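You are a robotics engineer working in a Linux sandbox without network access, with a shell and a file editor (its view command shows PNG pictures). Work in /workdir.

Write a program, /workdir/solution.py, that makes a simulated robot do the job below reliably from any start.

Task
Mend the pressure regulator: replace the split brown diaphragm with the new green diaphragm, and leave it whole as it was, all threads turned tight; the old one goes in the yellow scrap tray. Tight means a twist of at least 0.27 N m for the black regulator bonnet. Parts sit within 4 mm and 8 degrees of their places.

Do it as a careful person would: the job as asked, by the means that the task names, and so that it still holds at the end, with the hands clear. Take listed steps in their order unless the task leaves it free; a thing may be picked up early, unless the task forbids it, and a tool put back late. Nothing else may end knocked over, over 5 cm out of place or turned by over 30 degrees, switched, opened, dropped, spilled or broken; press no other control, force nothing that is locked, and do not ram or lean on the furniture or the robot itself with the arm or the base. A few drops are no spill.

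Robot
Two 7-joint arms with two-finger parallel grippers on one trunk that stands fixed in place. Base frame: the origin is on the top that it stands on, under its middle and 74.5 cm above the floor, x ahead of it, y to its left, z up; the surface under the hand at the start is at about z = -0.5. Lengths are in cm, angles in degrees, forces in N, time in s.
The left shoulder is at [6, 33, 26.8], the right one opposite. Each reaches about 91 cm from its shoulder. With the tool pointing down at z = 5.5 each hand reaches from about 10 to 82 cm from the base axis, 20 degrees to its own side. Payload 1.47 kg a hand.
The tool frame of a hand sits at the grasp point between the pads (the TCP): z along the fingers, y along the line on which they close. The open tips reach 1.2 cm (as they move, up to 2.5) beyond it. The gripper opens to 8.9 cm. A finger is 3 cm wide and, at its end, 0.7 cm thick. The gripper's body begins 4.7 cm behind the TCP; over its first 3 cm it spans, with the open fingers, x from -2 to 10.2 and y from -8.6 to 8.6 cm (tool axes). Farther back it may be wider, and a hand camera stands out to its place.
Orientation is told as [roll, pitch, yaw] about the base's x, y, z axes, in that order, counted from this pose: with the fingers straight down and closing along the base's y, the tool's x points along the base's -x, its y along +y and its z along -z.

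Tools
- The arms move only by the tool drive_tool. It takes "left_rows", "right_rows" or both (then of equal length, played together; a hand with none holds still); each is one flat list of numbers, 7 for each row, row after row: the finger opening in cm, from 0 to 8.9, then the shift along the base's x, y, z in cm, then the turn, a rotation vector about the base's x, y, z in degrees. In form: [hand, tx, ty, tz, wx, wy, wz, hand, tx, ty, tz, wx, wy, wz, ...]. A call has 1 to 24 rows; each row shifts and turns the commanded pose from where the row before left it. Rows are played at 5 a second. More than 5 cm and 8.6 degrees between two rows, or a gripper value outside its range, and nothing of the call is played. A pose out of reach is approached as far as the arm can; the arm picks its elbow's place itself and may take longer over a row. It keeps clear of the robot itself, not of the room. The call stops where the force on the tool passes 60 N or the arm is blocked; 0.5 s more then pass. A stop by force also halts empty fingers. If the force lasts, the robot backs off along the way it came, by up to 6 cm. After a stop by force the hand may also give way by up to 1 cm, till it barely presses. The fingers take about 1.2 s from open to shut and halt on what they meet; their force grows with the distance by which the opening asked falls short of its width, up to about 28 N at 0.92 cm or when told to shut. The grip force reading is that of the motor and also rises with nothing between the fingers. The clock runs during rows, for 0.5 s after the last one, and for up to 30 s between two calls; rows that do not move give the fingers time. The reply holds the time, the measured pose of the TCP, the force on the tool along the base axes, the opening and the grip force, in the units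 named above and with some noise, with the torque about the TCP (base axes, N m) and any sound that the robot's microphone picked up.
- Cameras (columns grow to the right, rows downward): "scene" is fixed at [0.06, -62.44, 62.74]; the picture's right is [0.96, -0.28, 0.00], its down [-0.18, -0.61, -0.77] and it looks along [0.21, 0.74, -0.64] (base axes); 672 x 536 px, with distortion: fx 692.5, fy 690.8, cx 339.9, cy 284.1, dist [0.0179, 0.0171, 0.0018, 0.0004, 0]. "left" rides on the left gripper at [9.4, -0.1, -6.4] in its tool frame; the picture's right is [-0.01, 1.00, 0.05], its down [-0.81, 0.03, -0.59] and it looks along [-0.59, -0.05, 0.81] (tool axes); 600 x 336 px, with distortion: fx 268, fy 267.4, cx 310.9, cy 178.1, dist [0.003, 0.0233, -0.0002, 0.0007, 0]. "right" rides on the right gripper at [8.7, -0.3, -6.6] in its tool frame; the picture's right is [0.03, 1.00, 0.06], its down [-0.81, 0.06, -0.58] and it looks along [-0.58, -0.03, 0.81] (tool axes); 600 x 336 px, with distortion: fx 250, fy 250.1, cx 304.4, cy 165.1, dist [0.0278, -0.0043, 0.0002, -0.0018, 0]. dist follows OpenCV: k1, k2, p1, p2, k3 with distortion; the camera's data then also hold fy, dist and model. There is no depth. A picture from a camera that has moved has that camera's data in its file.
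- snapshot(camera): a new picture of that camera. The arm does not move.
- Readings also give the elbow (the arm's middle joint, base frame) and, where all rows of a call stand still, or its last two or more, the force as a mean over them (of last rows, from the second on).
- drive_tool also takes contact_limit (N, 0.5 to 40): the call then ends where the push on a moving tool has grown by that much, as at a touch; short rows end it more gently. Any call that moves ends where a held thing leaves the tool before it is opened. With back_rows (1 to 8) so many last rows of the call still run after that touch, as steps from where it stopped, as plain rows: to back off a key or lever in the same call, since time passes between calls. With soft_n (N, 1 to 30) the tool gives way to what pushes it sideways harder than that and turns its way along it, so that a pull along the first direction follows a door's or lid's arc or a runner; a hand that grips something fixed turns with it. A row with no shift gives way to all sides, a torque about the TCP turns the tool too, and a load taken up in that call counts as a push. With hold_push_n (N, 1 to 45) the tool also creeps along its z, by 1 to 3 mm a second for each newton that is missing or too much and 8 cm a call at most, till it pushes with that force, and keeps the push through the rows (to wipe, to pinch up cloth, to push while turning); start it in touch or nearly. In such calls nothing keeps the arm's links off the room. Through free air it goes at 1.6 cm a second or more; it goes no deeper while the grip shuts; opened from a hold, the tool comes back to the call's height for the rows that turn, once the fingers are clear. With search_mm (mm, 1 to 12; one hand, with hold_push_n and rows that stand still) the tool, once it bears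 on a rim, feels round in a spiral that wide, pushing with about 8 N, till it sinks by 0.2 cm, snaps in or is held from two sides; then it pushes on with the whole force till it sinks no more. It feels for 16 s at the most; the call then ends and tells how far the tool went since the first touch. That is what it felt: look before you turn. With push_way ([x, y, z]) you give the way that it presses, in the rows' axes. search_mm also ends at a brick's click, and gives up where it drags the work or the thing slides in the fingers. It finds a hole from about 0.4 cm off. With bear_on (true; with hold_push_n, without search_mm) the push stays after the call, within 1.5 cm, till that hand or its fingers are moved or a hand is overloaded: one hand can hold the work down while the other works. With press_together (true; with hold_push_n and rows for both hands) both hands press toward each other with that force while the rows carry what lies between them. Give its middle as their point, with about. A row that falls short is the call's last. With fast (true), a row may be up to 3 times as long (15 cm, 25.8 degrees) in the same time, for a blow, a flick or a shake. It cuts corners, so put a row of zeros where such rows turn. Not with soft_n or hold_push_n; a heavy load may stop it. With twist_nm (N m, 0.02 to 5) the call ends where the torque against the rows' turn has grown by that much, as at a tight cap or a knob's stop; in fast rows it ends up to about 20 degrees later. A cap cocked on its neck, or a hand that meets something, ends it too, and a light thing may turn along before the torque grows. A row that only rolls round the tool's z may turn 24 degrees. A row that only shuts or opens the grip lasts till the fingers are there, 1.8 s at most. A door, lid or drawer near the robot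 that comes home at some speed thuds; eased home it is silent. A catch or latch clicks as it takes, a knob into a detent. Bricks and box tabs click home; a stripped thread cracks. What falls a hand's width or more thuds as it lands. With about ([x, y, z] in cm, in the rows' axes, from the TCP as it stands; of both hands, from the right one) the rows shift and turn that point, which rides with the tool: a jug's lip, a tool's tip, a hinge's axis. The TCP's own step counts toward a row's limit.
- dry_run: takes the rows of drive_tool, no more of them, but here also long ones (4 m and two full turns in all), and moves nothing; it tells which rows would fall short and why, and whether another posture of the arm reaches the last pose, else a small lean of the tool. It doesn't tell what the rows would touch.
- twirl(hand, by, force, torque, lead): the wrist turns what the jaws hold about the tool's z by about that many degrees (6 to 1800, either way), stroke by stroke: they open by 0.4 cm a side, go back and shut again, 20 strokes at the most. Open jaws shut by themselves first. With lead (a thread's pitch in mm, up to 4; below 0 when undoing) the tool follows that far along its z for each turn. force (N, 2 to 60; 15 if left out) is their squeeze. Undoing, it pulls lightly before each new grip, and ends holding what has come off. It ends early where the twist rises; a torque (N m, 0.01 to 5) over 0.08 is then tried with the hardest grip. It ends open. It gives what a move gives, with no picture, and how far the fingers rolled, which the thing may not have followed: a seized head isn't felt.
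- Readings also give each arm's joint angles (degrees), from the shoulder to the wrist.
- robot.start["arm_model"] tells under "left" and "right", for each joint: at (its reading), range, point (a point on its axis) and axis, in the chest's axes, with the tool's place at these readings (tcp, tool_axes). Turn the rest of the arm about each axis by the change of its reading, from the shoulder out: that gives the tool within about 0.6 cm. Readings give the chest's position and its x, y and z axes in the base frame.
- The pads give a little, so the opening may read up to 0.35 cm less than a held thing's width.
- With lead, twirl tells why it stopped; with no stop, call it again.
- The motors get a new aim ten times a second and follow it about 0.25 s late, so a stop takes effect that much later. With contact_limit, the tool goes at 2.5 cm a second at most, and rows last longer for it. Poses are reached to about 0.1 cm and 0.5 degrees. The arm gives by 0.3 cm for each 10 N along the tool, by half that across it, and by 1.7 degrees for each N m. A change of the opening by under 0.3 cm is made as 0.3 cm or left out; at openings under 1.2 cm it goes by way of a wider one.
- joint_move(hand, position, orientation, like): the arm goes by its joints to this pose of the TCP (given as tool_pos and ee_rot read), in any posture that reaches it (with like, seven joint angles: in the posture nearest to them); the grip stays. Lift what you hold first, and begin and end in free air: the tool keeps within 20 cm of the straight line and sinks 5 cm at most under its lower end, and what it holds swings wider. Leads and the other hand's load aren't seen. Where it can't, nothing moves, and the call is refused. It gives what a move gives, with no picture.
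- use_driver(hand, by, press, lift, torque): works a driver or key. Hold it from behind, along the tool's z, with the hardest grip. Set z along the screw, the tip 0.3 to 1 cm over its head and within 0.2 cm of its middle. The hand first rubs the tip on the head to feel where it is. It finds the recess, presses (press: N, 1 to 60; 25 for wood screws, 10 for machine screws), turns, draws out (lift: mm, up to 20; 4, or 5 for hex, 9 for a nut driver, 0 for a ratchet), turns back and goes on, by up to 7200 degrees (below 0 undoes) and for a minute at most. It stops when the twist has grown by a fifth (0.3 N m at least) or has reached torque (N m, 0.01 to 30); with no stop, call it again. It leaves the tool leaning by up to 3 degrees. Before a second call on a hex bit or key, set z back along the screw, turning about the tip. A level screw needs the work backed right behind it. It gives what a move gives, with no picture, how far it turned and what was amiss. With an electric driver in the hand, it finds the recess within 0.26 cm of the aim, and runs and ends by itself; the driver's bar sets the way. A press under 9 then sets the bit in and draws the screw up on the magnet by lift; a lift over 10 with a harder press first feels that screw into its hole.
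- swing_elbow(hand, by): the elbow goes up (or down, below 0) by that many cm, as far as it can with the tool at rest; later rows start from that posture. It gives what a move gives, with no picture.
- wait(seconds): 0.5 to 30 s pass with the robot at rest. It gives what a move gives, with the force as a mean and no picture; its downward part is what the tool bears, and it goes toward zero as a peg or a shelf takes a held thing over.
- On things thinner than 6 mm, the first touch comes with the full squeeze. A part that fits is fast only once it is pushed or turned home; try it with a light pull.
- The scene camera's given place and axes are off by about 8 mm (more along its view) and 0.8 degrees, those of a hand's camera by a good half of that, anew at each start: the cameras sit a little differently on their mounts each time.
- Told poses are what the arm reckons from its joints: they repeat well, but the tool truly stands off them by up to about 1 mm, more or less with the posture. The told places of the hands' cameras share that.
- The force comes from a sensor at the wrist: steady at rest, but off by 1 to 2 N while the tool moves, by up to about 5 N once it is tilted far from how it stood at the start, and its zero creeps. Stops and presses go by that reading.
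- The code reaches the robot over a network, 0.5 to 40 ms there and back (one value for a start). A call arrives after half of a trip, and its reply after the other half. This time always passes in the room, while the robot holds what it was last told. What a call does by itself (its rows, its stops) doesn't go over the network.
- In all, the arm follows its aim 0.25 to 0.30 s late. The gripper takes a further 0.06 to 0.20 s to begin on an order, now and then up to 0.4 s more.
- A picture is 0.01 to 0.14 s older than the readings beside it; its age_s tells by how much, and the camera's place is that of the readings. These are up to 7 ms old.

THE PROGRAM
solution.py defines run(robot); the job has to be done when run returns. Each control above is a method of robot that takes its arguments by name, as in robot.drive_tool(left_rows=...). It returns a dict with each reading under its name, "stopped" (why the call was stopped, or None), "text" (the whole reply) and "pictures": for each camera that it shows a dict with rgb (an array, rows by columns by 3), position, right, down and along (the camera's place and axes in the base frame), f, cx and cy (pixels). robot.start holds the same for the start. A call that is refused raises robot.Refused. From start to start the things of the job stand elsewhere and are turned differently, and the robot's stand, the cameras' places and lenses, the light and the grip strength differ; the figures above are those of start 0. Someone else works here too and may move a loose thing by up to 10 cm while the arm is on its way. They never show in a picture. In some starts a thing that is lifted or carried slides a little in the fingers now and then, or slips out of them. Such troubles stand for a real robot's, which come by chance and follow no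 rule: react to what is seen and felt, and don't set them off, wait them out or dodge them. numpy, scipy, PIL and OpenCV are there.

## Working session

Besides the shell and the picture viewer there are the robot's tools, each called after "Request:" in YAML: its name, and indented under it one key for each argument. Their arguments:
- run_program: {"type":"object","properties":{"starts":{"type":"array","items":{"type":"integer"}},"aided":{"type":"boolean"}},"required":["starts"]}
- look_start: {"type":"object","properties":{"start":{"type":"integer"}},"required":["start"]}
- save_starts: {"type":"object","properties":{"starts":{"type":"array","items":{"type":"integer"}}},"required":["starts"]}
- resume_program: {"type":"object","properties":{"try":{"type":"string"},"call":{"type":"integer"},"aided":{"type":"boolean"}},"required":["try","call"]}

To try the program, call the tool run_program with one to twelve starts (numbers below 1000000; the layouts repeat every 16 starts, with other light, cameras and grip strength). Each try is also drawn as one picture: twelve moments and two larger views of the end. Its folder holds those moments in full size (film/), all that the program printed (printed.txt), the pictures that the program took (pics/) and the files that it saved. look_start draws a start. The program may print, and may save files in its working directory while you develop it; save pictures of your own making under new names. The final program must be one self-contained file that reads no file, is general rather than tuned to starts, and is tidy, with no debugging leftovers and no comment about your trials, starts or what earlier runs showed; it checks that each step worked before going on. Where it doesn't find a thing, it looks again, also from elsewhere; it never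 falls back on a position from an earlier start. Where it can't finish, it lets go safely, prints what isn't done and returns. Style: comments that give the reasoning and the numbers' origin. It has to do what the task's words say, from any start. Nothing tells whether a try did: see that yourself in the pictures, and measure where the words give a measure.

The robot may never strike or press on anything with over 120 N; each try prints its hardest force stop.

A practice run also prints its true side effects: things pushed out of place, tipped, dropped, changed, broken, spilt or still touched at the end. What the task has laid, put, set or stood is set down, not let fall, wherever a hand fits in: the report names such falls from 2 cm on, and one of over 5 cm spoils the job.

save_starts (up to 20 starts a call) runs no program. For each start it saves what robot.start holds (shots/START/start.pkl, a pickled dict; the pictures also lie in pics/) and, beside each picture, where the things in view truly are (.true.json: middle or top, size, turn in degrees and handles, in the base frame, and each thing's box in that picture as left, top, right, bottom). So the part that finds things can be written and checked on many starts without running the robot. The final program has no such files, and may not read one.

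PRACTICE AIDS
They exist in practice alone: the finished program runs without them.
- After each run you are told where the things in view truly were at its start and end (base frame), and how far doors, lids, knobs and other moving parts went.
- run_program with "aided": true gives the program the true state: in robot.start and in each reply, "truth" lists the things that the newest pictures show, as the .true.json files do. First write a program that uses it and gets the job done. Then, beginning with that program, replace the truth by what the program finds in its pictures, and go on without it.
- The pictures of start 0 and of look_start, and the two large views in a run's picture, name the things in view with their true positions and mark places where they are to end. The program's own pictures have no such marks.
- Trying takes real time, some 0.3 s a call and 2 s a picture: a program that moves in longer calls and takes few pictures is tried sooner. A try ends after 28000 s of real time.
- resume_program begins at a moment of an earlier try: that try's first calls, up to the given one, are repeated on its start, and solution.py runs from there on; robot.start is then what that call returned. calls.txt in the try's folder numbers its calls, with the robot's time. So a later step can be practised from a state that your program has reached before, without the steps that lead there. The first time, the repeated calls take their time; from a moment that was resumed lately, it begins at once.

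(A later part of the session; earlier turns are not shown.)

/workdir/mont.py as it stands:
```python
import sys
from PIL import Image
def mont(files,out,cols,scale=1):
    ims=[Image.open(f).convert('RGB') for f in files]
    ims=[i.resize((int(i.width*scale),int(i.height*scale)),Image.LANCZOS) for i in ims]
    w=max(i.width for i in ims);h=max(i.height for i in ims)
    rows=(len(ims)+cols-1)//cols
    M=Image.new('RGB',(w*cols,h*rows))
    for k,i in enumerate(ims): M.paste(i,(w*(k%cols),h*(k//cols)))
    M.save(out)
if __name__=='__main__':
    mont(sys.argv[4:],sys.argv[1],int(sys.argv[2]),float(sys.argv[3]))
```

```bash
cd /workdir; cat > lay.py <<'E'
import json,pickle,glob,sys,numpy as np
for s in sorted(int(x.split('/')[1]) for x in glob.glob('shots/*')):
    d=pickle.load(open(f'shots/{s}/start.pkl','rb'))
    th={}
    for c in ['scene','left','right']:
        for t in json.load(open(f'shots/{s}/pics/000_{c}.true.json'))['things']:
            if 'centre' in t and 'hose' not in t['name']: th[t['name']]=t
    print(s,'L',d['left_tool_pos'],'R',d['right_tool_pos'],'cam',d['pictures']['scene']['position'].round(0), d['pictures']['left']['f'],d['pictures']['right']['f'],d['pictures']['left']['rgb'].shape)
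    for n,t in th.items(): print('    ',n,t['centre'],t.get('size'),t.get('yaw'),t.get('foot_top_z'))
E
python3 lay.py; python3 mont.py pics/m1.png 4 0.7 $(for s in $(seq 8 23); do echo shots/$s/pics/000_scene.png; done)
```

```text
0 L [33.5, 20.3, 34.64] R [37.66, -10.79, 38.93] cam [  0. -62.  63.] 268.0 250.0 (336, 600, 3)
     black regulator bonnet [29.2, 6.2, 7.9] [5.0, 5.0, 7.4] -89.0 [4.2, 11.6]
     red adjusting cap [29.2, 6.2, 11.5] [2.7, 2.7, 1.9] -89.0 [10.5, 12.4]
     regulator leaflet [52.1, 1.2, 12.8] [42.2, 19.3, 26.6] -86.0 [-0.5, 26.1]
     yellow scrap tray [27.6, -7.2, 0.7] [10.7, 8.2, 2.3] -18.0 [-0.5, 1.8]
1 L [23.71, 68.92, 36.39] R [46.16, 2.7, 30.71] cam [-19. -23.  87.] 257.0 246.8 (336, 600, 3)
     new green diaphragm [26.2, -14.2, -0.1] [3.8, 3.8, 1.6] 40.0 [-0.9, 0.7]
     black regulator bonnet [20.8, 14.4, 7.9] [5.2, 5.2, 7.8] -86.0 [4.0, 11.8]
     red adjusting cap [20.8, 14.4, 11.6] [2.8, 2.8, 2.0] -86.0 [10.6, 12.6]
     regulator leaflet [44.1, 16.4, 12.8] [43.3, 19.9, 27.4] -86.0 [-0.9, 26.5]
     yellow scrap tray [17.3, -2.1, 0.2] [11.1, 8.8, 2.2] -81.0 [-0.9, 1.3]
2 L [42.29, 29.5, 33.77] R [38.86, -5.08, 30.64] cam [-9. -0. 78.] 249.2 240.0 (336, 600, 3)
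     new green diaphragm [49.8, -16.7, 0.4] [4.1, 4.1, 1.6] 175.0 [-0.5, 1.2]
     black regulator bonnet [26.3, 11.0, 8.8] [5.6, 5.6, 8.2] -83.0 [4.7, 12.9]
     red adjusting cap [26.3, 11.0, 12.8] [3.0, 3.0, 2.2] -83.0 [11.7, 13.8]
     regulator leaflet [50.9, 9.4, 13.0] [42.6, 19.5, 26.9] -83.0 [-0.5, 26.4]
     yellow scrap tray [12.3, 2.9, 0.7] [11.8, 8.2, 2.4] 82.0 [-0.5, 1.9]
3 L [46.2, 3.09, 32.91] R [35.12, -30.17, 39.01] cam [-9. 35. 78.] 259.5 244.8 (336, 600, 3)
     new green diaphragm [13.7, -2.1, -0.1] [3.7, 3.7, 1.5] -147.0 [-0.8, 0.7]
     black regulator bonnet [33.3, -11.3, 7.7] [5.1, 5.1, 7.5] -91.0 [3.9, 11.4]
     red adjusting cap [33.3, -11.3, 11.3] [2.7, 2.7, 2.0] -91.0 [10.3, 12.3]
     regulator leaflet [54.3, -19.9, 12.0] [40.8, 18.7, 25.8] -95.0 [-0.8, 24.9]
4 L [31.96, -2.96, 39.37] R [40.75, -44.39, 36.74] cam [  2. -84.  74.] 219.4 265.8 (336, 600, 3)
     new green diaphragm [22.0, -26.3, 0.6] [3.7, 3.7, 1.5] 161.0 [-0.1, 1.4]
     black regulator bonnet [37.5, -22.9, 8.3] [5.0, 5.0, 7.5] -89.0 [4.6, 12.0]
     red adjusting cap [37.5, -22.9, 11.9] [2.7, 2.7, 2.0] -89.0 [10.9, 12.9]
     yellow scrap tray [44.3, -41.8, 0.9] [10.8, 8.3, 2.1] -75.0 [-0.1, 2.0]
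     regulator leaflet [63.2, -31.4, 12.5] [39.8, 18.2, 25.1] -88.0 [-0.1, 25.0]
5 L [41.14, 42.3, 36.57] R [39.14, -1.35, 39.83] cam [-14. -27.  87.] 258.9 211.8 (336, 600, 3)
     new green diaphragm [23.0, -13.9, 0.8] [3.9, 3.9, 1.6] 166.0 [0.0, 1.6]
     black regulator bonnet [26.0, 17.9, 8.9] [5.3, 5.3, 7.9] -86.0 [4.9, 12.9]
     red adjusting cap [26.0, 17.9, 12.7] [2.9, 2.9, 2.1] -86.0 [11.7, 13.8]
     regulator leaflet [49.6, 23.9, 12.9] [40.8, 18.7, 25.8] -88.0 [0.0, 25.8]
     yellow scrap tray [23.8, -3.7, 1.0] [11.6, 7.9, 2.1] -68.0 [0.0, 2.0]
6 L [38.79, -5.25, 32.42] R [43.52, -45.44, 37.73] cam [ -1. -70.  78.] 261.3 246.6 (336, 600, 3)
     new green diaphragm [52.7, -46.4, 0.0] [3.7, 3.7, 1.5] -131.0 [-0.8, 0.8]
     black regulator bonnet [37.0, -14.5, 7.7] [5.1, 5.1, 7.6] -92.0 [4.0, 11.5]
     red adjusting cap [37.0, -14.5, 11.4] [2.7, 2.7, 2.0] -92.0 [10.4, 12.4]
     regulator leaflet [61.5, -9.5, 13.3] [44.5, 20.4, 28.1] -92.0 [-0.8, 27.3]
     yellow scrap tray [37.0, -33.1, 0.4] [10.4, 8.9, 2.3] -5.0 [-0.8, 1.5]
7 L [34.41, 30.85, 35.86] R [31.93, 2.51, 38.22] cam [-34. -42. 113.] 278.1 216.0 (336, 600, 3)
     new green diaphragm [9.0, -5.5, 0.7] [3.8, 3.8, 1.5] -33.0 [-0.1, 1.5]
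     black regulator bonnet [27.8, 15.9, 8.6] [5.2, 5.2, 7.7] -89.0 [4.7, 12.4]
     red adjusting cap [27.8, 15.9, 12.3] [2.8, 2.8, 2.0] -89.0 [11.3, 13.3]
     regulator leaflet [51.5, 14.1, 13.8] [44.0, 20.2, 27.8] -90.0 [-0.1, 27.7]
     yellow scrap tray [30.0, -1.0, 1.0] [11.1, 7.9, 2.2] 94.0 [-0.1, 2.1]
8 L [33.24, 20.74, 38.57] R [31.91, -2.92, 40.65] cam [-22. -38.  87.] 257.9 263.2 (336, 600, 3)
     new green diaphragm [1.0, 14.0, 0.7] [4.0, 4.0, 1.6] 177.0 [-0.1, 1.5]
     black regulator bonnet [26.5, 6.5, 9.0] [5.4, 5.4, 8.1] -95.0 [4.9, 13.0]
     red adjusting cap [26.5, 6.5, 12.9] [2.9, 2.9, 2.1] -95.0 [11.8, 13.9]
     regulator leaflet [51.1, 2.4, 13.0] [41.4, 19.0, 26.1] -97.0 [-0.1, 26.0]
     yellow scrap tray [26.3, -10.6, 0.9] [11.9, 7.9, 2.0] 24.0 [-0.1, 1.9]
9 L [38.28, 38.85, 33.1] R [52.09, -6.46, 35.02] cam [ -1. -37.  81.] 272.3 246.9 (336, 600, 3)
     black regulator bonnet [26.6, 15.5, 8.0] [5.0, 5.0, 7.5] -88.0 [4.3, 11.7]
     red adjusting cap [26.6, 15.5, 11.6] [2.7, 2.7, 2.0] -88.0 [10.6, 12.6]
     regulator leaflet [49.7, 18.8, 13.8] [44.9, 20.6, 28.4] -86.0 [-0.4, 27.9]
     yellow scrap tray [27.6, -4.8, 0.7] [11.2, 8.8, 2.2] -78.0 [-0.4, 1.8]
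10 L [37.9, 26.55, 35.45] R [45.6, -7.83, 37.45] cam [-12. -27.  79.] 233.0 221.2 (336, 600, 3)
     new green diaphragm [22.0, -10.4, 0.7] [3.7, 3.7, 1.5] -105.0 [0.0, 1.5]
     black regulator bonnet [30.7, 14.1, 8.3] [5.0, 5.0, 7.4] -97.0 [4.6, 12.0]
     red adjusting cap [30.7, 14.1, 11.9] [2.7, 2.7, 1.9] -97.0 [10.9, 12.9]
     regulator leaflet [53.7, 11.0, 13.2] [41.7, 19.1, 26.4] -99.0 [0.0, 26.3]
     yellow scrap tray [34.2, -7.4, 1.0] [11.4, 8.2, 2.1] -84.0 [0.0, 2.1]
11 L [39.11, -1.63, 39.5] R [29.98, -42.21, 39.87] cam [  3. -88.  65.] 254.5 265.9 (336, 600, 3)
     new green diaphragm [39.1, -25.8, 0.4] [3.8, 3.8, 1.6] 118.0 [-0.4, 1.2]
     black regulator bonnet [29.6, -29.7, 8.3] [5.2, 5.2, 7.8] -94.0 [4.5, 12.2]
     red adjusting cap [29.6, -29.7, 12.1] [2.8, 2.8, 2.0] -94.0 [11.1, 13.1]
     yellow scrap tray [26.4, -47.8, 0.6] [11.7, 8.1, 2.0] -172.0 [-0.4, 1.6]
     regulator leaflet [53.7, -25.4, 12.9] [42.2, 19.3, 26.6] -92.0 [-0.4, 26.2]
12 L [39.16, -0.67, 39.83] R [36.16, -39.29, 31.69] cam [-11. -78.  57.] 218.6 269.4 (336, 600, 3)
     new green diaphragm [43.8, -24.9, 0.2] [3.9, 3.9, 1.6] 60.0 [-0.6, 1.0]
     black regulator bonnet [35.8, -23.6, 8.2] [5.3, 5.3, 7.9] -89.0 [4.3, 12.2]
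     red adjusting cap [35.8, -23.6, 12.0] [2.8, 2.8, 2.1] -89.0 [11.0, 13.0]
     yellow scrap tray [37.8, -42.5, 0.4] [11.3, 7.9, 2.1] -76.0 [-0.6, 1.5]
     regulator leaflet [59.7, -25.4, 12.7] [42.4, 19.4, 26.8] -88.0 [-0.6, 26.1]
13 L [38.07, 37.87, 34.69] R [46.23, 0.64, 36.68] cam [-15. -46.  80.] 252.9 268.7 (336, 600, 3)
     black regulator bonnet [22.2, 15.5, 9.1] [5.6, 5.6, 8.2] -85.0 [5.0, 13.2]
     red adjusting cap [22.2, 15.5, 13.1] [3.0, 3.0, 2.2] -85.0 [12.0, 14.1]
     regulator leaflet [39.3, 30.0, 12.7] [40.8, 18.7, 25.8] -88.0 [-0.2, 25.6]
     yellow scrap tray [28.2, 3.1, 0.8] [11.5, 7.9, 2.0] 179.0 [-0.2, 1.9]
14 L [31.93, 22.65, 36.7] R [38.52, -6.86, 29.85] cam [-22. -33.  75.] 236.3 281.7 (336, 600, 3)
     new green diaphragm [43.2, -12.3, 0.6] [3.8, 3.8, 1.5] 53.0 [-0.2, 1.4]
     black regulator bonnet [22.2, 9.9, 8.5] [5.2, 5.2, 7.7] -93.0 [4.6, 12.3]
     red adjusting cap [22.2, 9.9, 12.2] [2.8, 2.8, 2.0] -93.0 [11.2, 13.2]
     regulator leaflet [48.0, 15.3, 13.9] [44.6, 20.4, 28.2] -92.0 [-0.2, 28.0]
     yellow scrap tray [21.9, -7.6, 0.9] [11.6, 8.0, 2.2] 78.0 [-0.2, 2.0]
15 L [35.59, 16.29, 35.58] R [37.18, -12.11, 35.07] cam [  6. -70.  58.] 217.5 215.3 (336, 600, 3)
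     new green diaphragm [30.1, 20.5, 0.1] [4.0, 4.0, 1.6] -178.0 [-0.8, 0.9]
     black regulator bonnet [31.3, 0.2, 8.3] [5.4, 5.4, 8.1] -89.0 [4.3, 12.4]
     red adjusting cap [31.3, 0.2, 12.2] [2.9, 2.9, 2.1] -89.0 [11.2, 13.3]
     regulator leaflet [55.3, -0.6, 12.1] [40.9, 18.8, 25.8] -88.0 [-0.8, 25.1]
     yellow scrap tray [30.8, -23.4, 0.3] [10.9, 8.1, 2.2] -47.0 [-0.8, 1.5]
16 L [40.93, 21.57, 31.27] R [37.45, -11.33, 39.84] cam [  9. -62.  65.] 259.8 241.5 (336, 600, 3)
     new green diaphragm [14.7, 1.9, 0.3] [3.7, 3.7, 1.5] -161.0 [-0.5, 1.0]
     black regulator bonnet [29.2, 6.2, 7.9] [5.0, 5.0, 7.4] -89.0 [4.2, 11.6]
     red adjusting cap [29.2, 6.2, 11.5] [2.7, 2.7, 1.9] -89.0 [10.5, 12.4]
     regulator leaflet [52.1, 1.2, 12.8] [42.2, 19.3, 26.6] -86.0 [-0.5, 26.1]
     yellow scrap tray [27.6, -7.2, 0.7] [10.7, 8.2, 2.3] -18.0 [-0.5, 1.8]
17 L [43.05, 48.91, 38.18] R [46.33, -0.46, 29.9] cam [-18. -32.  87.] 297.5 216.8 (336, 600, 3)
     new green diaphragm [26.2, -14.2, -0.1] [3.8, 3.8, 1.6] 40.0 [-0.9, 0.7]
     black regulator bonnet [20.8, 14.4, 7.9] [5.2, 5.2, 7.8] -86.0 [4.0, 11.8]
     red adjusting cap [20.8, 14.4, 11.6] [2.8, 2.8, 2.0] -86.0 [10.6, 12.6]
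     regulator leaflet [44.1, 16.4, 12.8] [43.3, 19.9, 27.4] -86.0 [-0.9, 26.5]
     yellow scrap tray [17.3, -2.1, 0.2] [11.1, 8.8, 2.2] -81.0 [-0.9, 1.3]
18 L [36.25, 28.79, 37.15] R [38.97, -4.0, 30.91] cam [  0.   1. 106.] 211.3 218.5 (336, 600, 3)
     new green diaphragm [49.8, -16.7, 0.4] [4.1, 4.1, 1.6] 175.0 [-0.5, 1.2]
     black regulator bonnet [26.3, 11.0, 8.8] [5.6, 5.6, 8.2] -83.0 [4.7, 12.9]
     red adjusting cap [26.3, 11.0, 12.8] [3.0, 3.0, 2.2] -83.0 [11.7, 13.8]
     regulator leaflet [50.9, 9.4, 13.0] [42.6, 19.5, 26.9] -83.0 [-0.5, 26.4]
     yellow scrap tray [12.3, 2.9, 0.7] [11.8, 8.2, 2.4] 82.0 [-0.5, 1.9]
19 L [46.11, 3.29, 39.91] R [42.7, -45.07, 39.09] cam [-1. 33. 86.] 245.6 250.6 (336, 600, 3)
     new green diaphragm [13.7, -2.1, -0.1] [3.7, 3.7, 1.5] -147.0 [-0.8, 0.7]
     black regulator bonnet [33.3, -11.3, 7.7] [5.1, 5.1, 7.5] -91.0 [3.9, 11.4]
     red adjusting cap [33.3, -11.3, 11.3] [2.7, 2.7, 2.0] -91.0 [10.3, 12.3]
     regulator leaflet [54.3, -19.9, 12.0] [40.8, 18.7, 25.8] -95.0 [-0.8, 24.9]
20 L [46.17, -2.76, 31.59] R [33.2, -42.66, 38.3] cam [ 9. 20. 88.] 276.4 232.9 (336, 600, 3)
     new green diaphragm [22.0, -26.3, 0.6] [3.7, 3.7, 1.5] 161.0 [-0.1, 1.4]
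     black regulator bonnet [37.5, -22.9, 8.3] [5.0, 5.0, 7.5] -89.0 [4.6, 12.0]
     red adjusting cap [37.5, -22.9, 11.9] [2.7, 2.7, 2.0] -89.0 [10.9, 12.9]
     yellow scrap tray [44.3, -41.8, 0.9] [10.8, 8.3, 2.1] -75.0 [-0.1, 2.0]
     regulator leaflet [63.2, -31.4, 12.5] [39.8, 18.2, 25.1] -88.0 [-0.1, 25.0]
21 L [39.83, 46.48, 37.64] R [46.17, 2.23, 33.38] cam [ -8. -27.  89.] 247.1 222.5 (336, 600, 3)
     new green diaphragm [23.0, -13.9, 0.8] [3.9, 3.9, 1.6] 166.0 [0.0, 1.6]
     black regulator bonnet [26.0, 17.9, 8.9] [5.3, 5.3, 7.9] -86.0 [4.9, 12.9]
     red adjusting cap [26.0, 17.9, 12.7] [2.9, 2.9, 2.1] -86.0 [11.7, 13.8]
     regulator leaflet [49.6, 23.9, 12.9] [40.8, 18.7, 25.8] -88.0 [0.0, 25.8]
     yellow scrap tray [23.8, -3.7, 1.0] [11.6, 7.9, 2.1] -68.0 [0.0, 2.0]
22 L [31.87, -2.56, 40.07] R [35.55, -53.32, 34.06] cam [-10. -81.  60.] 239.3 224.1 (336, 600, 3)
     new green diaphragm [52.7, -46.4, 0.0] [3.7, 3.7, 1.5] -131.0 [-0.8, 0.8]
     black regulator bonnet [37.0, -14.5, 7.7] [5.1, 5.1, 7.6] -92.0 [4.0, 11.5]
     red adjusting cap [37.0, -14.5, 11.4] [2.7, 2.7, 2.0] -92.0 [10.4, 12.4]
     yellow scrap tray [37.0, -33.1, 0.4] [10.4, 8.9, 2.3] -5.0 [-0.8, 1.5]
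     regulator leaflet [61.5, -9.5, 13.3] [44.5, 20.4, 28.1] -92.0 [-0.8, 27.3]
23 L [38.9, 40.95, 31.49] R [39.14, 1.7, 37.31] cam [-30. -39.  63.] 213.1 247.5 (336, 600, 3)
     new green diaphragm [9.0, -5.5, 0.7] [3.8, 3.8, 1.5] -33.0 [-0.1, 1.5]
     black regulator bonnet [27.8, 15.9, 8.6] [5.2, 5.2, 7.7] -89.0 [4.7, 12.4]
     red adjusting cap [27.8, 15.9, 12.3] [2.8, 2.8, 2.0] -89.0 [11.3, 13.3]
     regulator leaflet [51.5, 14.1, 13.8] [44.0, 20.2, 27.8] -90.0 [-0.1, 27.7]
     yellow scrap tray [30.0, -1.0, 1.0] [11.1, 7.9, 2.2] 94.0 [-0.1, 2.1]
```

View /workdir/pics/m1.png

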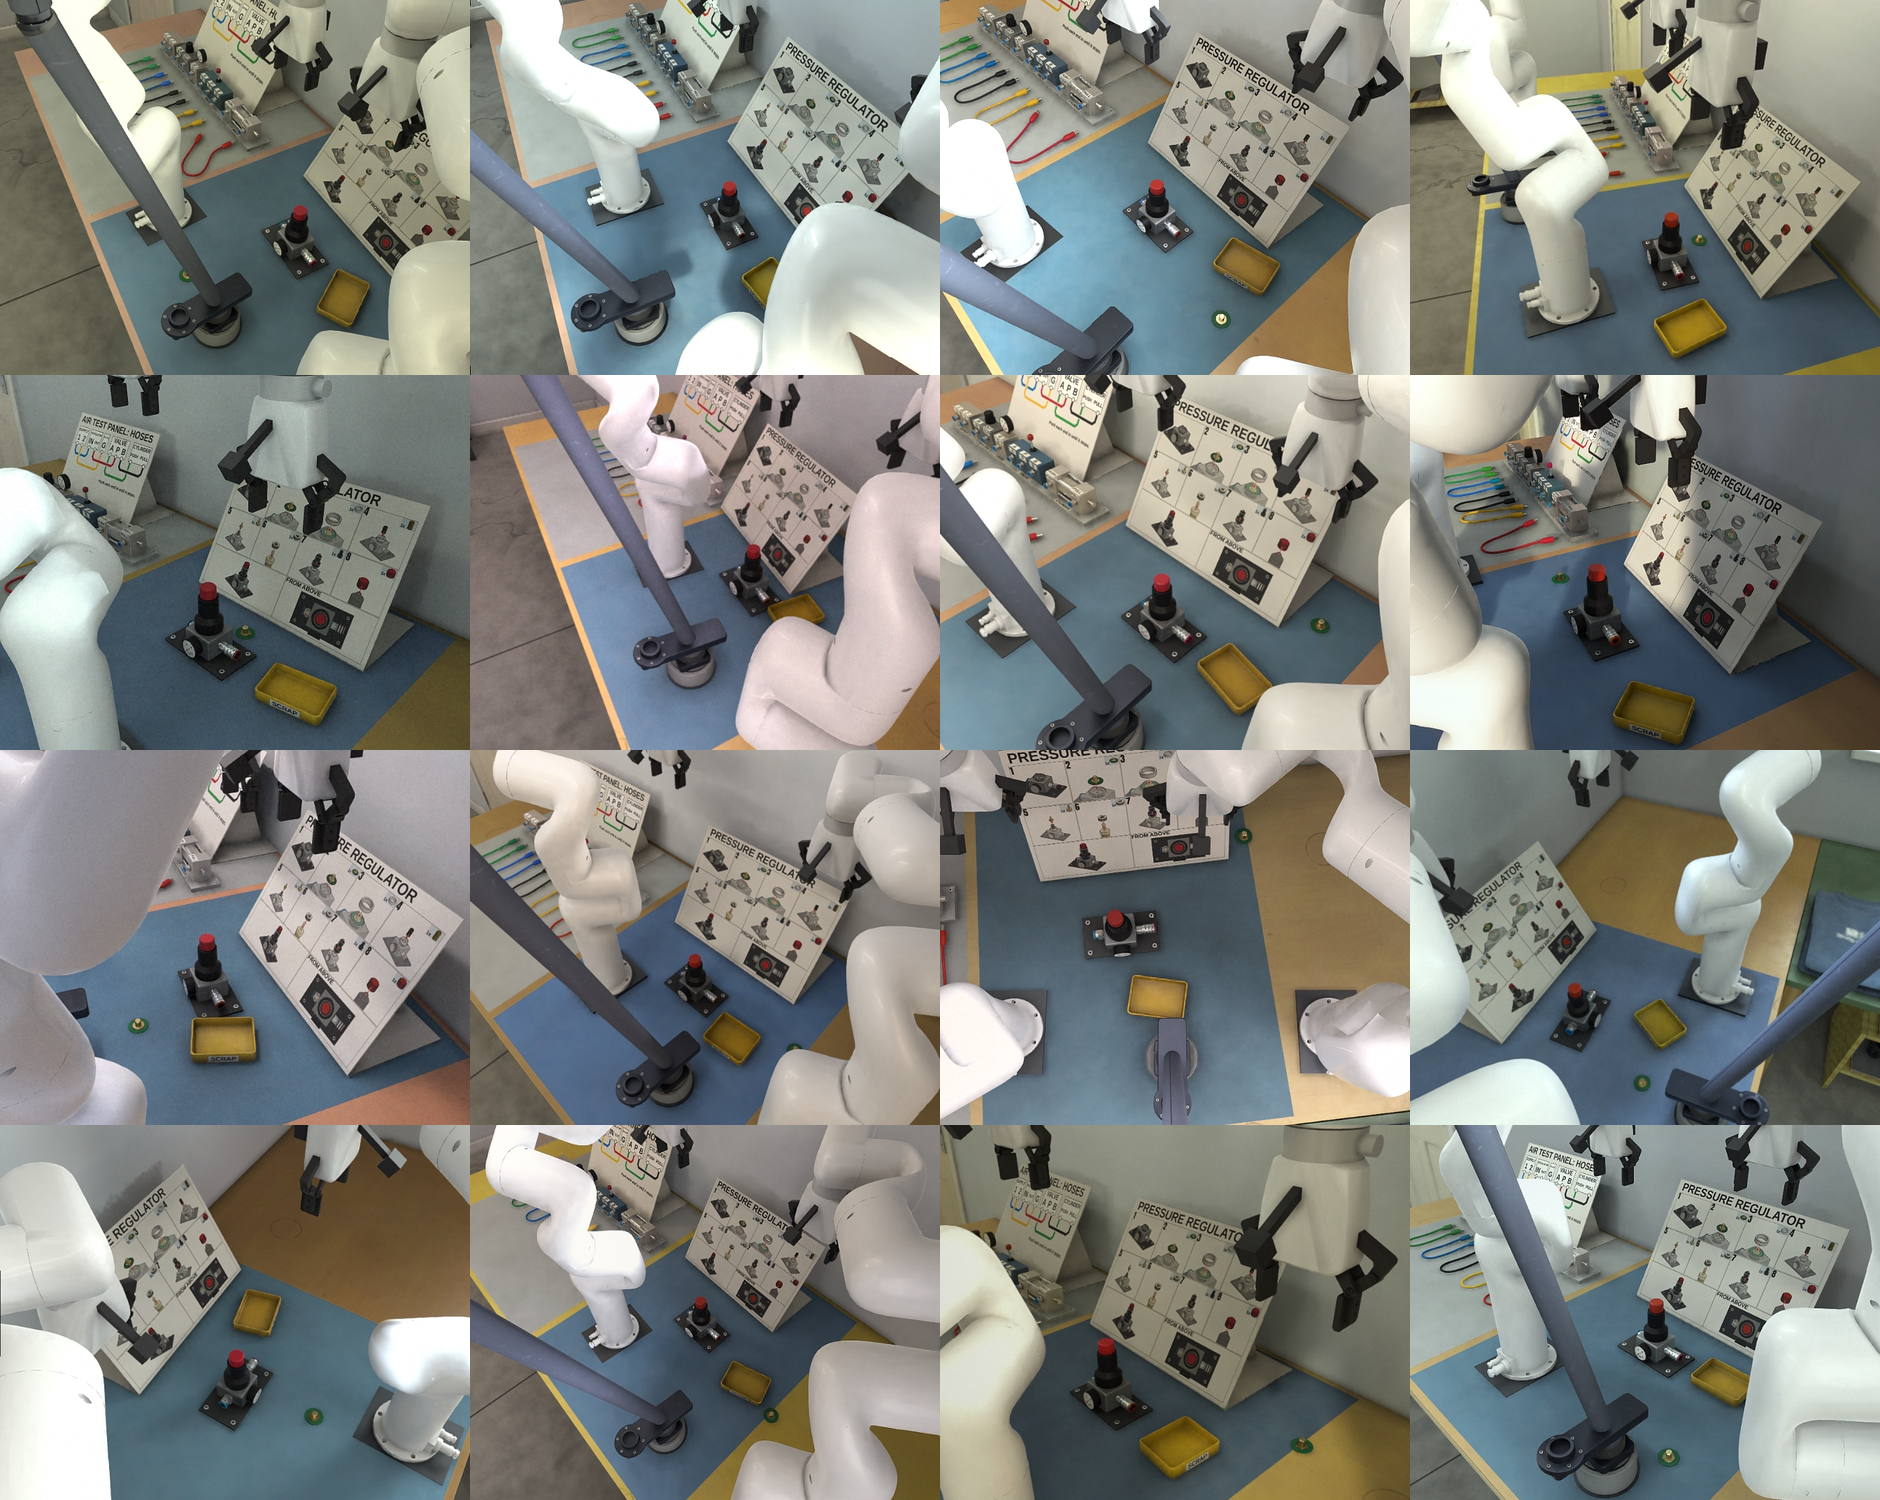

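```bash
cd /workdir; cat > lib0.py <<'E'
import numpy as np, json
from scipy.spatial.transform import Rotation as Rot
R0=np.diag([-1.,1.,-1.])
def ori(roll=0,pitch=0,yaw=0): return Rot.from_euler('xyz',[roll,pitch,yaw],degrees=True)
class Arm:
    def __init__(s,robot,side):
        s.r=robot;s.side=side;s.last=robot.start
        s.p=np.array(robot.start[side+'_tool_pos'],float);s.R=ori(*robot.start[side+'_ee_rot'])
        s.g=min(8.9,robot.start[side+'_finger_gap'])
    def sync(s,rep):
        s.last=rep
        s.p=np.array(rep[s.side+'_tool_pos'],float);s.R=ori(*rep[s.side+'_ee_rot'])
        return rep
    def show(s,tag=''):
        r=s.last;k=s.side
        print(tag,'t',r['time'],'p',r[k+'_tool_pos'],'r',r[k+'_ee_rot'],'F',r[k+'_wrist_force'],'T',r[k+'_wrist_torque'],'gap',r[k+'_finger_gap'],'gf',r[k+'_gripper_force'],'J',r[k+'_joint angles'],'stop',r['stopped'])
    def rows(s,rows,**kw):
        rep=s.r.drive_tool(**{s.side+'_rows':[float(v) for row in rows for v in row]},**kw)
        return s.sync(rep)
    def go(s,p=None,R=None,g=None,step=4.5,**kw):
        p=s.p if p is None else np.array(p,float);R=s.R if R is None else R
        if g is not None: s.g=g
        d=p-s.p;w=(R*s.R.inv()).as_rotvec(degrees=True)
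        n=int(max(1,np.ceil(np.linalg.norm(d)/step),np.ceil(np.linalg.norm(w)/8)))
        rows=[[s.g,*(d/n),*(w/n)]]*n
        while rows:
            rep=s.rows(rows[:24],**kw);rows=rows[24:]
            if rep['stopped']:break
        return rep
def truth(rep,tag=''):
    for t in rep.get('truth',[]) or []:
        if 'hose' not in t['name'] and 'leaflet' not in t['name']: print('   ',tag,{k:v for k,v in t.items() if k!='box'})
E
cat lib0.py - > solution.py <<'E'
def run(robot):
    a=Arm(robot,'right');l=Arm(robot,'left')
    print(type(robot.start.get('truth')))
    rep=l.go([25,45,35]); print(rep['text']); print(rep.keys(), rep['pictures'].keys())
    for y in (-11,0,11):
        for (x,z) in ((46,22),(42,15.5)):
            a.go([x,y,28],ori(0,-22,0))
            if y==0 and z<20 or y==11 and z<20: z=19
            rep=a.go([x,y,z],ori(0,-22,0));a.show()
    a.go([32,6.2,28],ori())
    rep=a.go([31,6.2,17],ori());a.show();truth(rep)
    print(rep['text'])
E
```

```text
(no output)
```

Request:
run_program:
  starts: [0]
  aided: true

```text
start 0: the program ran to its end; ended at 20 s after 15 calls; force stops 0; side effects: none; picture: runs/004_start0/film.png
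truly, at the start (base frame, cm): black regulator bonnet middle [29.2, 6.2, 7.9], turned -89.0 degrees; red adjusting cap middle [29.2, 6.2, 11.5], turned -89.0 degrees; yellow scrap tray top [27.6, -7.2, -0.1], turned -18.0 degrees; regulator leaflet middle [52.1, 1.2, 12.8], turned -86.0 degrees; yellow scrap tray middle [27.6, -7.2, 0.7], turned -18.0 degrees; red hose plug middle [31.1, 47.6, 0.2], turned -55.0 degrees; red air hose middle [20.6, 44.8, -0.1]
truly, at the end (base frame, cm): black regulator bonnet middle [29.2, 6.2, 7.9], turned -89.0 degrees; red adjusting cap middle [29.2, 6.2, 11.5], turned -89.0 degrees; yellow scrap tray top [27.6, -7.2, -0.1], turned -18.0 degrees; yellow scrap tray middle [27.6, -7.2, 0.7], turned -18.0 degrees; regulator leaflet middle [52.1, 1.2, 12.8], turned -86.0 degrees; red hose plug middle [31.1, 47.6, 0.2], turned -55.0 degrees; red air hose middle [20.6, 44.8, -0.1]; red hose plug middle [24.8, 54.5, 0.2], turned -49.0 degrees
s', 'truth', 'pictures']) dict_keys([])
 t 4.3 p [46.07, -11.01, 21.95] r [0.3, -22.0, 0.0] F [0.3, -0.2, -0.4] T [0.03, 0.01, 0.01] gap 8.88 gf 0.1 J [46.9, -13.7, -14.1, 138.7, -24.3, 38.0, -130.3] stop None
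 t 8.2 p [42.04, -11.13, 15.6] r [0.1, -22.0, -0.3] F [0.1, -0.1, -0.8] T [0.03, -0.03, 0.0] gap 8.88 gf 0.1 J [44.2, -13.0, -10.3, 149.3, -31.3, 28.5, -120.2] stop None
 t 10.7 p [45.94, -0.06, 21.91] r [-0.1, -21.8, -0.1] F [0.0, -0.8, -0.6] T [0.1, -0.04, 0.03] gap 8.88 gf 0.1 J [49.1, -0.1, -4.8, 124.0, -22.8, 42.5, -120.6] stop None
 t 12.9 p [42.07, -0.0, 19.02] r [-0.1, -21.8, 0.2] F [0.0, -0.3, -0.9] T [0.05, -0.06, 0.02] gap 8.88 gf 0.0 J [49.2, -2.5, -1.8, 131.5, -26.1, 38.8, -114.0] stop None
 t 15.3 p [45.96, 10.96, 22.09] r [0.0, -22.4, 0.2] F [0.4, -0.4, -0.5] T [0.06, 0.03, 0.02] gap 8.88 gf 0.0 J [55.7, 14.8, -2.9, 104.5, -22.7, 49.0, -114.0] stop None
 t 17.6 p [41.98, 10.97, 18.95] r [-0.1, -22.0, -0.1] F [-0.1, -0.2, -0.7] T [0.03, -0.05, 0.0] gap 8.88 gf 0.0 J [56.7, 13.0, -0.6, 111.7, -25.7, 45.7, -107.2] stop None
 t 20.3 p [31.07, 6.17, 16.99] r [0.0, -0.1, -0.3] F [-0.1, 0.2, 0.0] T [-0.03, -0.02, 0.0] gap 8.88 gf 0.0 J [53.0, 2.9, 4.4, 123.6, -0.4, 53.4, -122.0] stop None
     {'name': 'black regulator bonnet', 'centre': [29.2, 6.2, 7.9], 'size': [5.0, 5.0, 7.4], 'yaw': -89.0, 'tilt': 0, 'foot_top_z': [4.2, 11.6]}
     {'name': 'red adjusting cap', 'centre': [29.2, 6.2, 11.5], 'size': [2.7, 2.7, 1.9], 'yaw': -89.0, 'tilt': 0, 'foot_top_z': [10.5, 12.4]}
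     {'name': 'yellow scrap tray', 'top': [27.6, -7.2, -0.1], 'size': [9.8, 7.2], 'yaw': -18.0}
     {'name': 'yellow scrap tray', 'centre': [27.6, -7.2, 0.7], 'size': [10.7, 8.2, 2.3], 'yaw': -18.0, 'tilt': 0, 'foot_top_z': [-0.5, 1.8]}
time: 20.3
left_tool_pos: [25.0, 44.98, 34.98]
left_ee_rot: [0.0, 0.0, 0.0]
left_wrist_force: [0.3, 0.5, -0.2]
left_wrist_torque: [-0.07, 0.04, 0.01]
left_finger_gap: 8.88
left_gripper_force: 0.0
left_joint angles: [44.4, -71.5, -31.4, 132.1, -32.4, 112.8, -160.3]
left_elbow: [-10.9, 53.41, 40.3]
right_tool_pos: [31.07, 6.17, 16.99]
right_ee_rot: [0.0, -0.1, -0.3]
right_wrist_force: [-0.1, 0.2, 0.0]
right_wrist_torque: [-0.03, -0.02, 0.0]
right_finger_gap: 8.88
right_gripper_force: 0.0
right_joint angles: [53.0, 2.9, 4.4, 123.6, -0.4, 53.4, -122.0]
right_elbow: [9.72, -27.41, 55.81]
right joints allow a turn about the tool's z of: [290.0, -50.0]
chest position: [-0.0, 0.01, 26.8]
chest axes: [[1.0, 0.0, 0.0], [0.0, 1.0, 0.0], [0.0, 0.0, 1.0]]
```

```bash
cd /workdir; ls -R runs/004_start0 | head -50; cat runs/004_start0/calls.txt | cut -c1-200; head -30 runs/004_start0/printed.txt | cut -c1-600
```

```text
runs/004_start0:
calls.txt
film
film.png
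pics
printed.txt
solution.py

runs/004_start0/film:
00_0s.png
01_0s.png
02_6s.png
03_6s.png
04_6s.png
05_12s.png
06_12s.png
07_18s.png
08_18s.png
09_18s.png
10_20s.png
11_20s.png

runs/004_start0/pics:
000_left.json
000_left.png
000_right.json
000_right.png
000_scene.json
000_scene.png
1 1.9 s drive_tool
2 3.4 s drive_tool
3 4.3 s drive_tool
4 6.1 s drive_tool
5 8.2 s drive_tool
6 9.6 s drive_tool
7 10.7 s drive_tool
8 11.7 s drive_tool
9 12.9 s drive_tool
10 14.3 s drive_tool
11 15.3 s drive_tool
12 16.4 s drive_tool
13 17.6 s drive_tool
14 19.1 s drive_tool
15 20.3 s drive_tool
<class 'list'>
time: 1.9
left_tool_pos: [24.99, 45.02, 34.94]
left_ee_rot: [-0.2, 0.0, 0.0]
left_wrist_force: [0.2, 0.2, -0.2]
left_wrist_torque: [-0.04, 0.03, 0.0]
left_finger_gap: 8.88
left_gripper_force: 0.0
left_joint angles: [44.4, -71.7, -31.5, 132.2, -32.4, 112.8, -160.4]
left_elbow: [-10.9, 53.4, 40.28]
right_tool_pos: [37.66, -10.79, 38.93]
right_ee_rot: [0.0, 0.0, -0.1]
right_wrist_force: [0.1, 0.0, 0.0]
right_wrist_torque: [-0.01, 0.01, 0.0]
right_finger_gap: 8.88
right_gripper_force: 0.1
right_joint angles: [53.3, -17.2, -14.7, 107.4, -4.3, 89.3, -140.7]
right_elbow: [4.79, -36.88, 56.31]
left joints allow a turn about the tool's z of: [70.0, -360.0]
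chest position: [-0.0, 0.01, 26.8]
chest axes: [[1.0, 0.0, 0.0], [0.0, 1.0, 0.0], [0.0, 0.0, 1.0]]
dict_keys(['stopped', 'text', 'time', 'left_tool_pos', 'left_ee_rot', 'left_wrist_force', 'left_wrist_torque', 'left_finger_gap', 'left_gripper_force', 'left_joint angles', 'left_elbow', 'right_tool_pos', 'right_ee_rot', 'right_wrist_force', 'right_wrist_torque', 'right_finger_gap', 'right_gripper_force', 'right_joint angles', 'right_elbow', "left joints allow a turn about the tool's z of", 'chest position', 'chest axes', 'truth', 'pictures']) dict_keys([])
 t 4.3 p [46.07, -11.01, 21.95] r [0.3, -22.0, 0.0] F [0.3, -0.2, -0.4] T [0.03, 0.01, 0.01] gap 8.88 gf 0.1 J [46.9, -13.7, -14.1, 138.7, -24.3, 38.0, -130.3] stop None
 t 8.2 p [42.04, -11.13, 15.6] r [0.1, -22.0, -0.3] F [0.1, -0.1, -0.8] T [0.03, -0.03, 0.0] gap 8.88 gf 0.1 J [44.2, -13.0, -10.3, 149.3, -31.3, 28.5, -120.2] stop None
 t 10.7 p [45.94, -0.06, 21.91] r [-0.1, -21.8, -0.1] F [0.0, -0.8, -0.6] T [0.1, -0.04, 0.03] gap 8.88 gf 0.1 J [49.1, -0.1, -4.8, 124.0, -22.8, 42.5, -120.6] stop None
 t 12.9 p [42.07, -0.0, 19.02] r [-0.1, -21.8, 0.2] F [0.0, -0.3, -0.9] T [0.05, -0.06, 0.02] gap 8.88 gf 0.0 J [49.2, -2.5, -1.8, 131.5, -26.1, 38.8, -114.0] stop None
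 t 15.3 p [45.96, 10.96, 22.09] r [0.0, -22.4, 0.2] F [0.4, -0.4, -0.5] T [0.06, 0.03, 0.02] gap 8.88 gf 0.0 J [55.7, 14.8, -2.9, 104.5, -22.7, 49.0, -114.0] stop None
 t 17.6 p [41.98, 10.97, 18.95] r [-0.1, -22.0, -0.1] F [-0.1, -0.2, -0.7] T [0.03, -0.05, 0.0] gap 8.88 gf 0.0 J [56.7, 13.0, -0.6, 111.7, -25.7, 45.7, -107.2] stop None
 t 20.3 p [31.07, 6.17, 16.99] r [0.0, -0.1, -0.3] F [-0.1, 0.2, 0.0] T [-0.03, -0.02, 0.0] gap 8.88 gf 0.0 J [53.0, 2.9, 4.4, 123.6, -0.4, 53.4, -122.0] stop None
     {'name': 'black regulator bonnet', 'centre': [29.2, 6.2, 7.9], 'size': [5.0, 5.0, 7.4], 'yaw': -89.0, 'tilt': 0, 'foot_top_z': [4.2, 11.6]}
```

View /workdir/runs/004_start0/film.png

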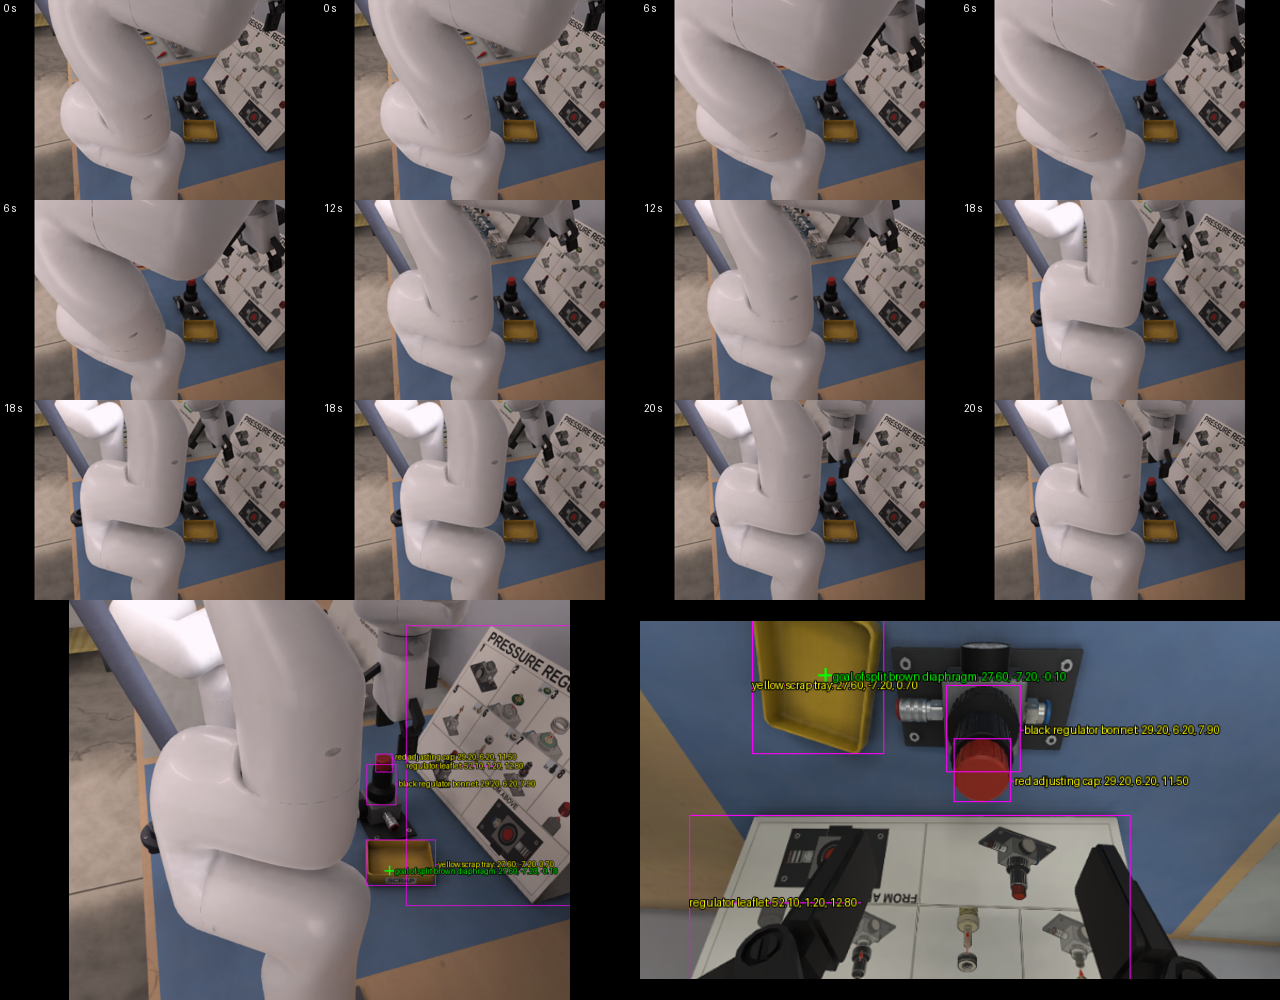

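```bash
cd /workdir; cat lib0.py - > solution.py <<'E'
def run(robot):
    a=Arm(robot,'right');l=Arm(robot,'left')
    rep=l.go([30,45,35])
    for y in (-9,11):
        for (x,z) in ((49,23.5),(44.5,16)):
            x-=0.07*y
            a.go([x-3,y,28],ori(0,-22,0))
            rep=a.go([x,y,z],ori(0,-22,0));a.show()
            robot.snapshot(camera='right')
    a.go([32,6.2,28],ori())
    rep=a.go([29.2,6.2,15],ori());a.show();robot.snapshot(camera='right')
    a.go([22,6.2,16],ori(0,-30,0));robot.snapshot(camera='right')
    a.go([15,1.9,10],ori());rep=robot.snapshot(camera='right');truth(rep)
    a.go([14.7,1.9,4],ori());rep=robot.snapshot(camera='right');a.show()
    print(rep['text'])
E
```

```text
(no output)
```

Request:
run_program:
  starts: [0]
  aided: true

```text
start 0: the program ran to its end; ended at 19 s after 22 calls; force stops 0; side effects: none; picture: runs/005_start0/film.png
truly, at the start (base frame, cm): black regulator bonnet middle [29.2, 6.2, 7.9], turned -89.0 degrees; red adjusting cap middle [29.2, 6.2, 11.5], turned -89.0 degrees; yellow scrap tray top [27.6, -7.2, -0.1], turned -18.0 degrees; regulator leaflet middle [52.1, 1.2, 12.8], turned -86.0 degrees; yellow scrap tray middle [27.6, -7.2, 0.7], turned -18.0 degrees; red hose plug middle [31.1, 47.6, 0.2], turned -55.0 degrees; red air hose middle [20.6, 44.8, -0.1]
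truly, at the end (base frame, cm): black regulator bonnet middle [29.2, 6.2, 7.9], turned -89.0 degrees; red adjusting cap middle [29.2, 6.2, 11.5], turned -89.0 degrees; yellow scrap tray top [27.6, -7.2, -0.1], turned -18.0 degrees; yellow scrap tray middle [27.6, -7.2, 0.7], turned -18.0 degrees; red hose plug middle [31.1, 47.6, 0.2], turned -55.0 degrees; red air hose middle [20.6, 44.8, -0.1]; red hose plug middle [24.8, 54.5, 0.2], turned -49.0 degrees; regulator leaflet middle [52.1, 1.2, 12.8], turned -86.0 degrees
 t 5.0 p [49.62, -9.05, 23.43] r [0.4, -22.2, -0.2] F [0.2, -0.5, -0.8] T [0.08, -0.03, 0.02] gap 8.88 gf 0.0 J [47.6, -7.0, -15.0, 129.9, -21.0, 39.5, -133.2] stop None
 t 7.2 p [45.12, -8.96, 16.02] r [0.0, -21.8, -0.2] F [0.3, -0.2, -0.6] T [0.04, 0.01, 0.0] gap 8.88 gf 0.1 J [45.8, -6.3, -11.4, 141.8, -28.4, 29.0, -122.4] stop None
 t 10.1 p [48.29, 10.91, 23.53] r [-0.1, -22.3, 0.4] F [0.2, -0.3, -0.7] T [0.06, -0.03, 0.01] gap 8.88 gf 0.2 J [55.9, 16.7, -5.2, 99.9, -20.4, 50.8, -118.1] stop None
 t 12.7 p [43.72, 10.98, 15.94] r [0.0, -21.8, 0.1] F [0.3, -0.4, -1.0] T [0.05, 0.0, 0.02] gap 8.88 gf 0.0 J [56.8, 17.1, -2.8, 111.5, -25.9, 41.3, -107.8] stop None
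 t 15.3 p [29.17, 6.16, 14.94] r [0.0, 0.1, 0.1] F [-0.1, -0.1, 0.0] T [0.02, -0.02, -0.01] gap 8.88 gf 0.0 J [54.0, 3.0, 5.3, 127.2, -0.2, 49.9, -120.6] stop None
     {'name': 'new green diaphragm', 'centre': [14.7, 1.9, 0.3], 'size': [3.7, 3.7, 1.5], 'yaw': -161.0, 'tilt': 0, 'foot_top_z': [-0.5, 1.0]}
     {'name': 'black regulator bonnet', 'centre': [29.2, 6.2, 7.9], 'size': [5.0, 5.0, 7.4], 'yaw': -89.0, 'tilt': 0, 'foot_top_z': [4.2, 11.6]}
     {'name': 'red adjusting cap', 'centre': [29.2, 6.2, 11.5], 'size': [2.7, 2.7, 1.9], 'yaw': -89.0, 'tilt': 0, 'foot_top_z': [10.5, 12.4]}
     {'name': 'yellow scrap tray', 'top': [27.6, -7.2, -0.1], 'size': [9.8, 7.2], 'yaw': -18.0}
     {'name': 'yellow scrap tray', 'centre': [27.6, -7.2, 0.7], 'size': [10.7, 8.2, 2.3], 'yaw': -18.0, 'tilt': 0, 'foot_top_z': [-0.5, 1.8]}
 t 19.2 p [14.58, 1.85, 4.02] r [-0.2, 0.1, 0.3] F [0.0, -0.2, -0.1] T [0.03, 0.0, 0.0] gap 8.88 gf 0.1 J [65.3, 1.9, 10.8, 151.7, -0.8, 26.7, -103.5] stop None
taken
```

```bash
cd /workdir; ls runs/005_start0/pics; python3 -c "
from PIL import Image
import glob
f=sorted(glob.glob('runs/005_start0/pics/*right.png'))[1:]
M=Image.new('RGB',(1920,1076))
for k,i in zip((1,3,0,2),f[:4]):
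    M.paste(Image.open(i).rotate(180).resize((960,538),Image.LANCZOS),(960*(k%2),538*(k//2)))
M.save('pics/m1.png')
M=Image.new('RGB',(1920,1076))
for k,i in enumerate(f[4:]):
    M.paste(Image.open(i).rotate(180).resize((960,538),Image.LANCZOS),(960*(k%2),538*(k//2)))
M.save('pics/m2.png')
"
```

```text
000_left.json
000_left.png
000_right.json
000_right.png
000_scene.json
000_scene.png
004_right.json
004_right.png
008_right.json
008_right.png
012_right.json
012_right.png
015_right.json
015_right.png
019_right.json
019_right.png
021_right.json
021_right.png
023_right.json
023_right.png
025_right.json
025_right.png
```

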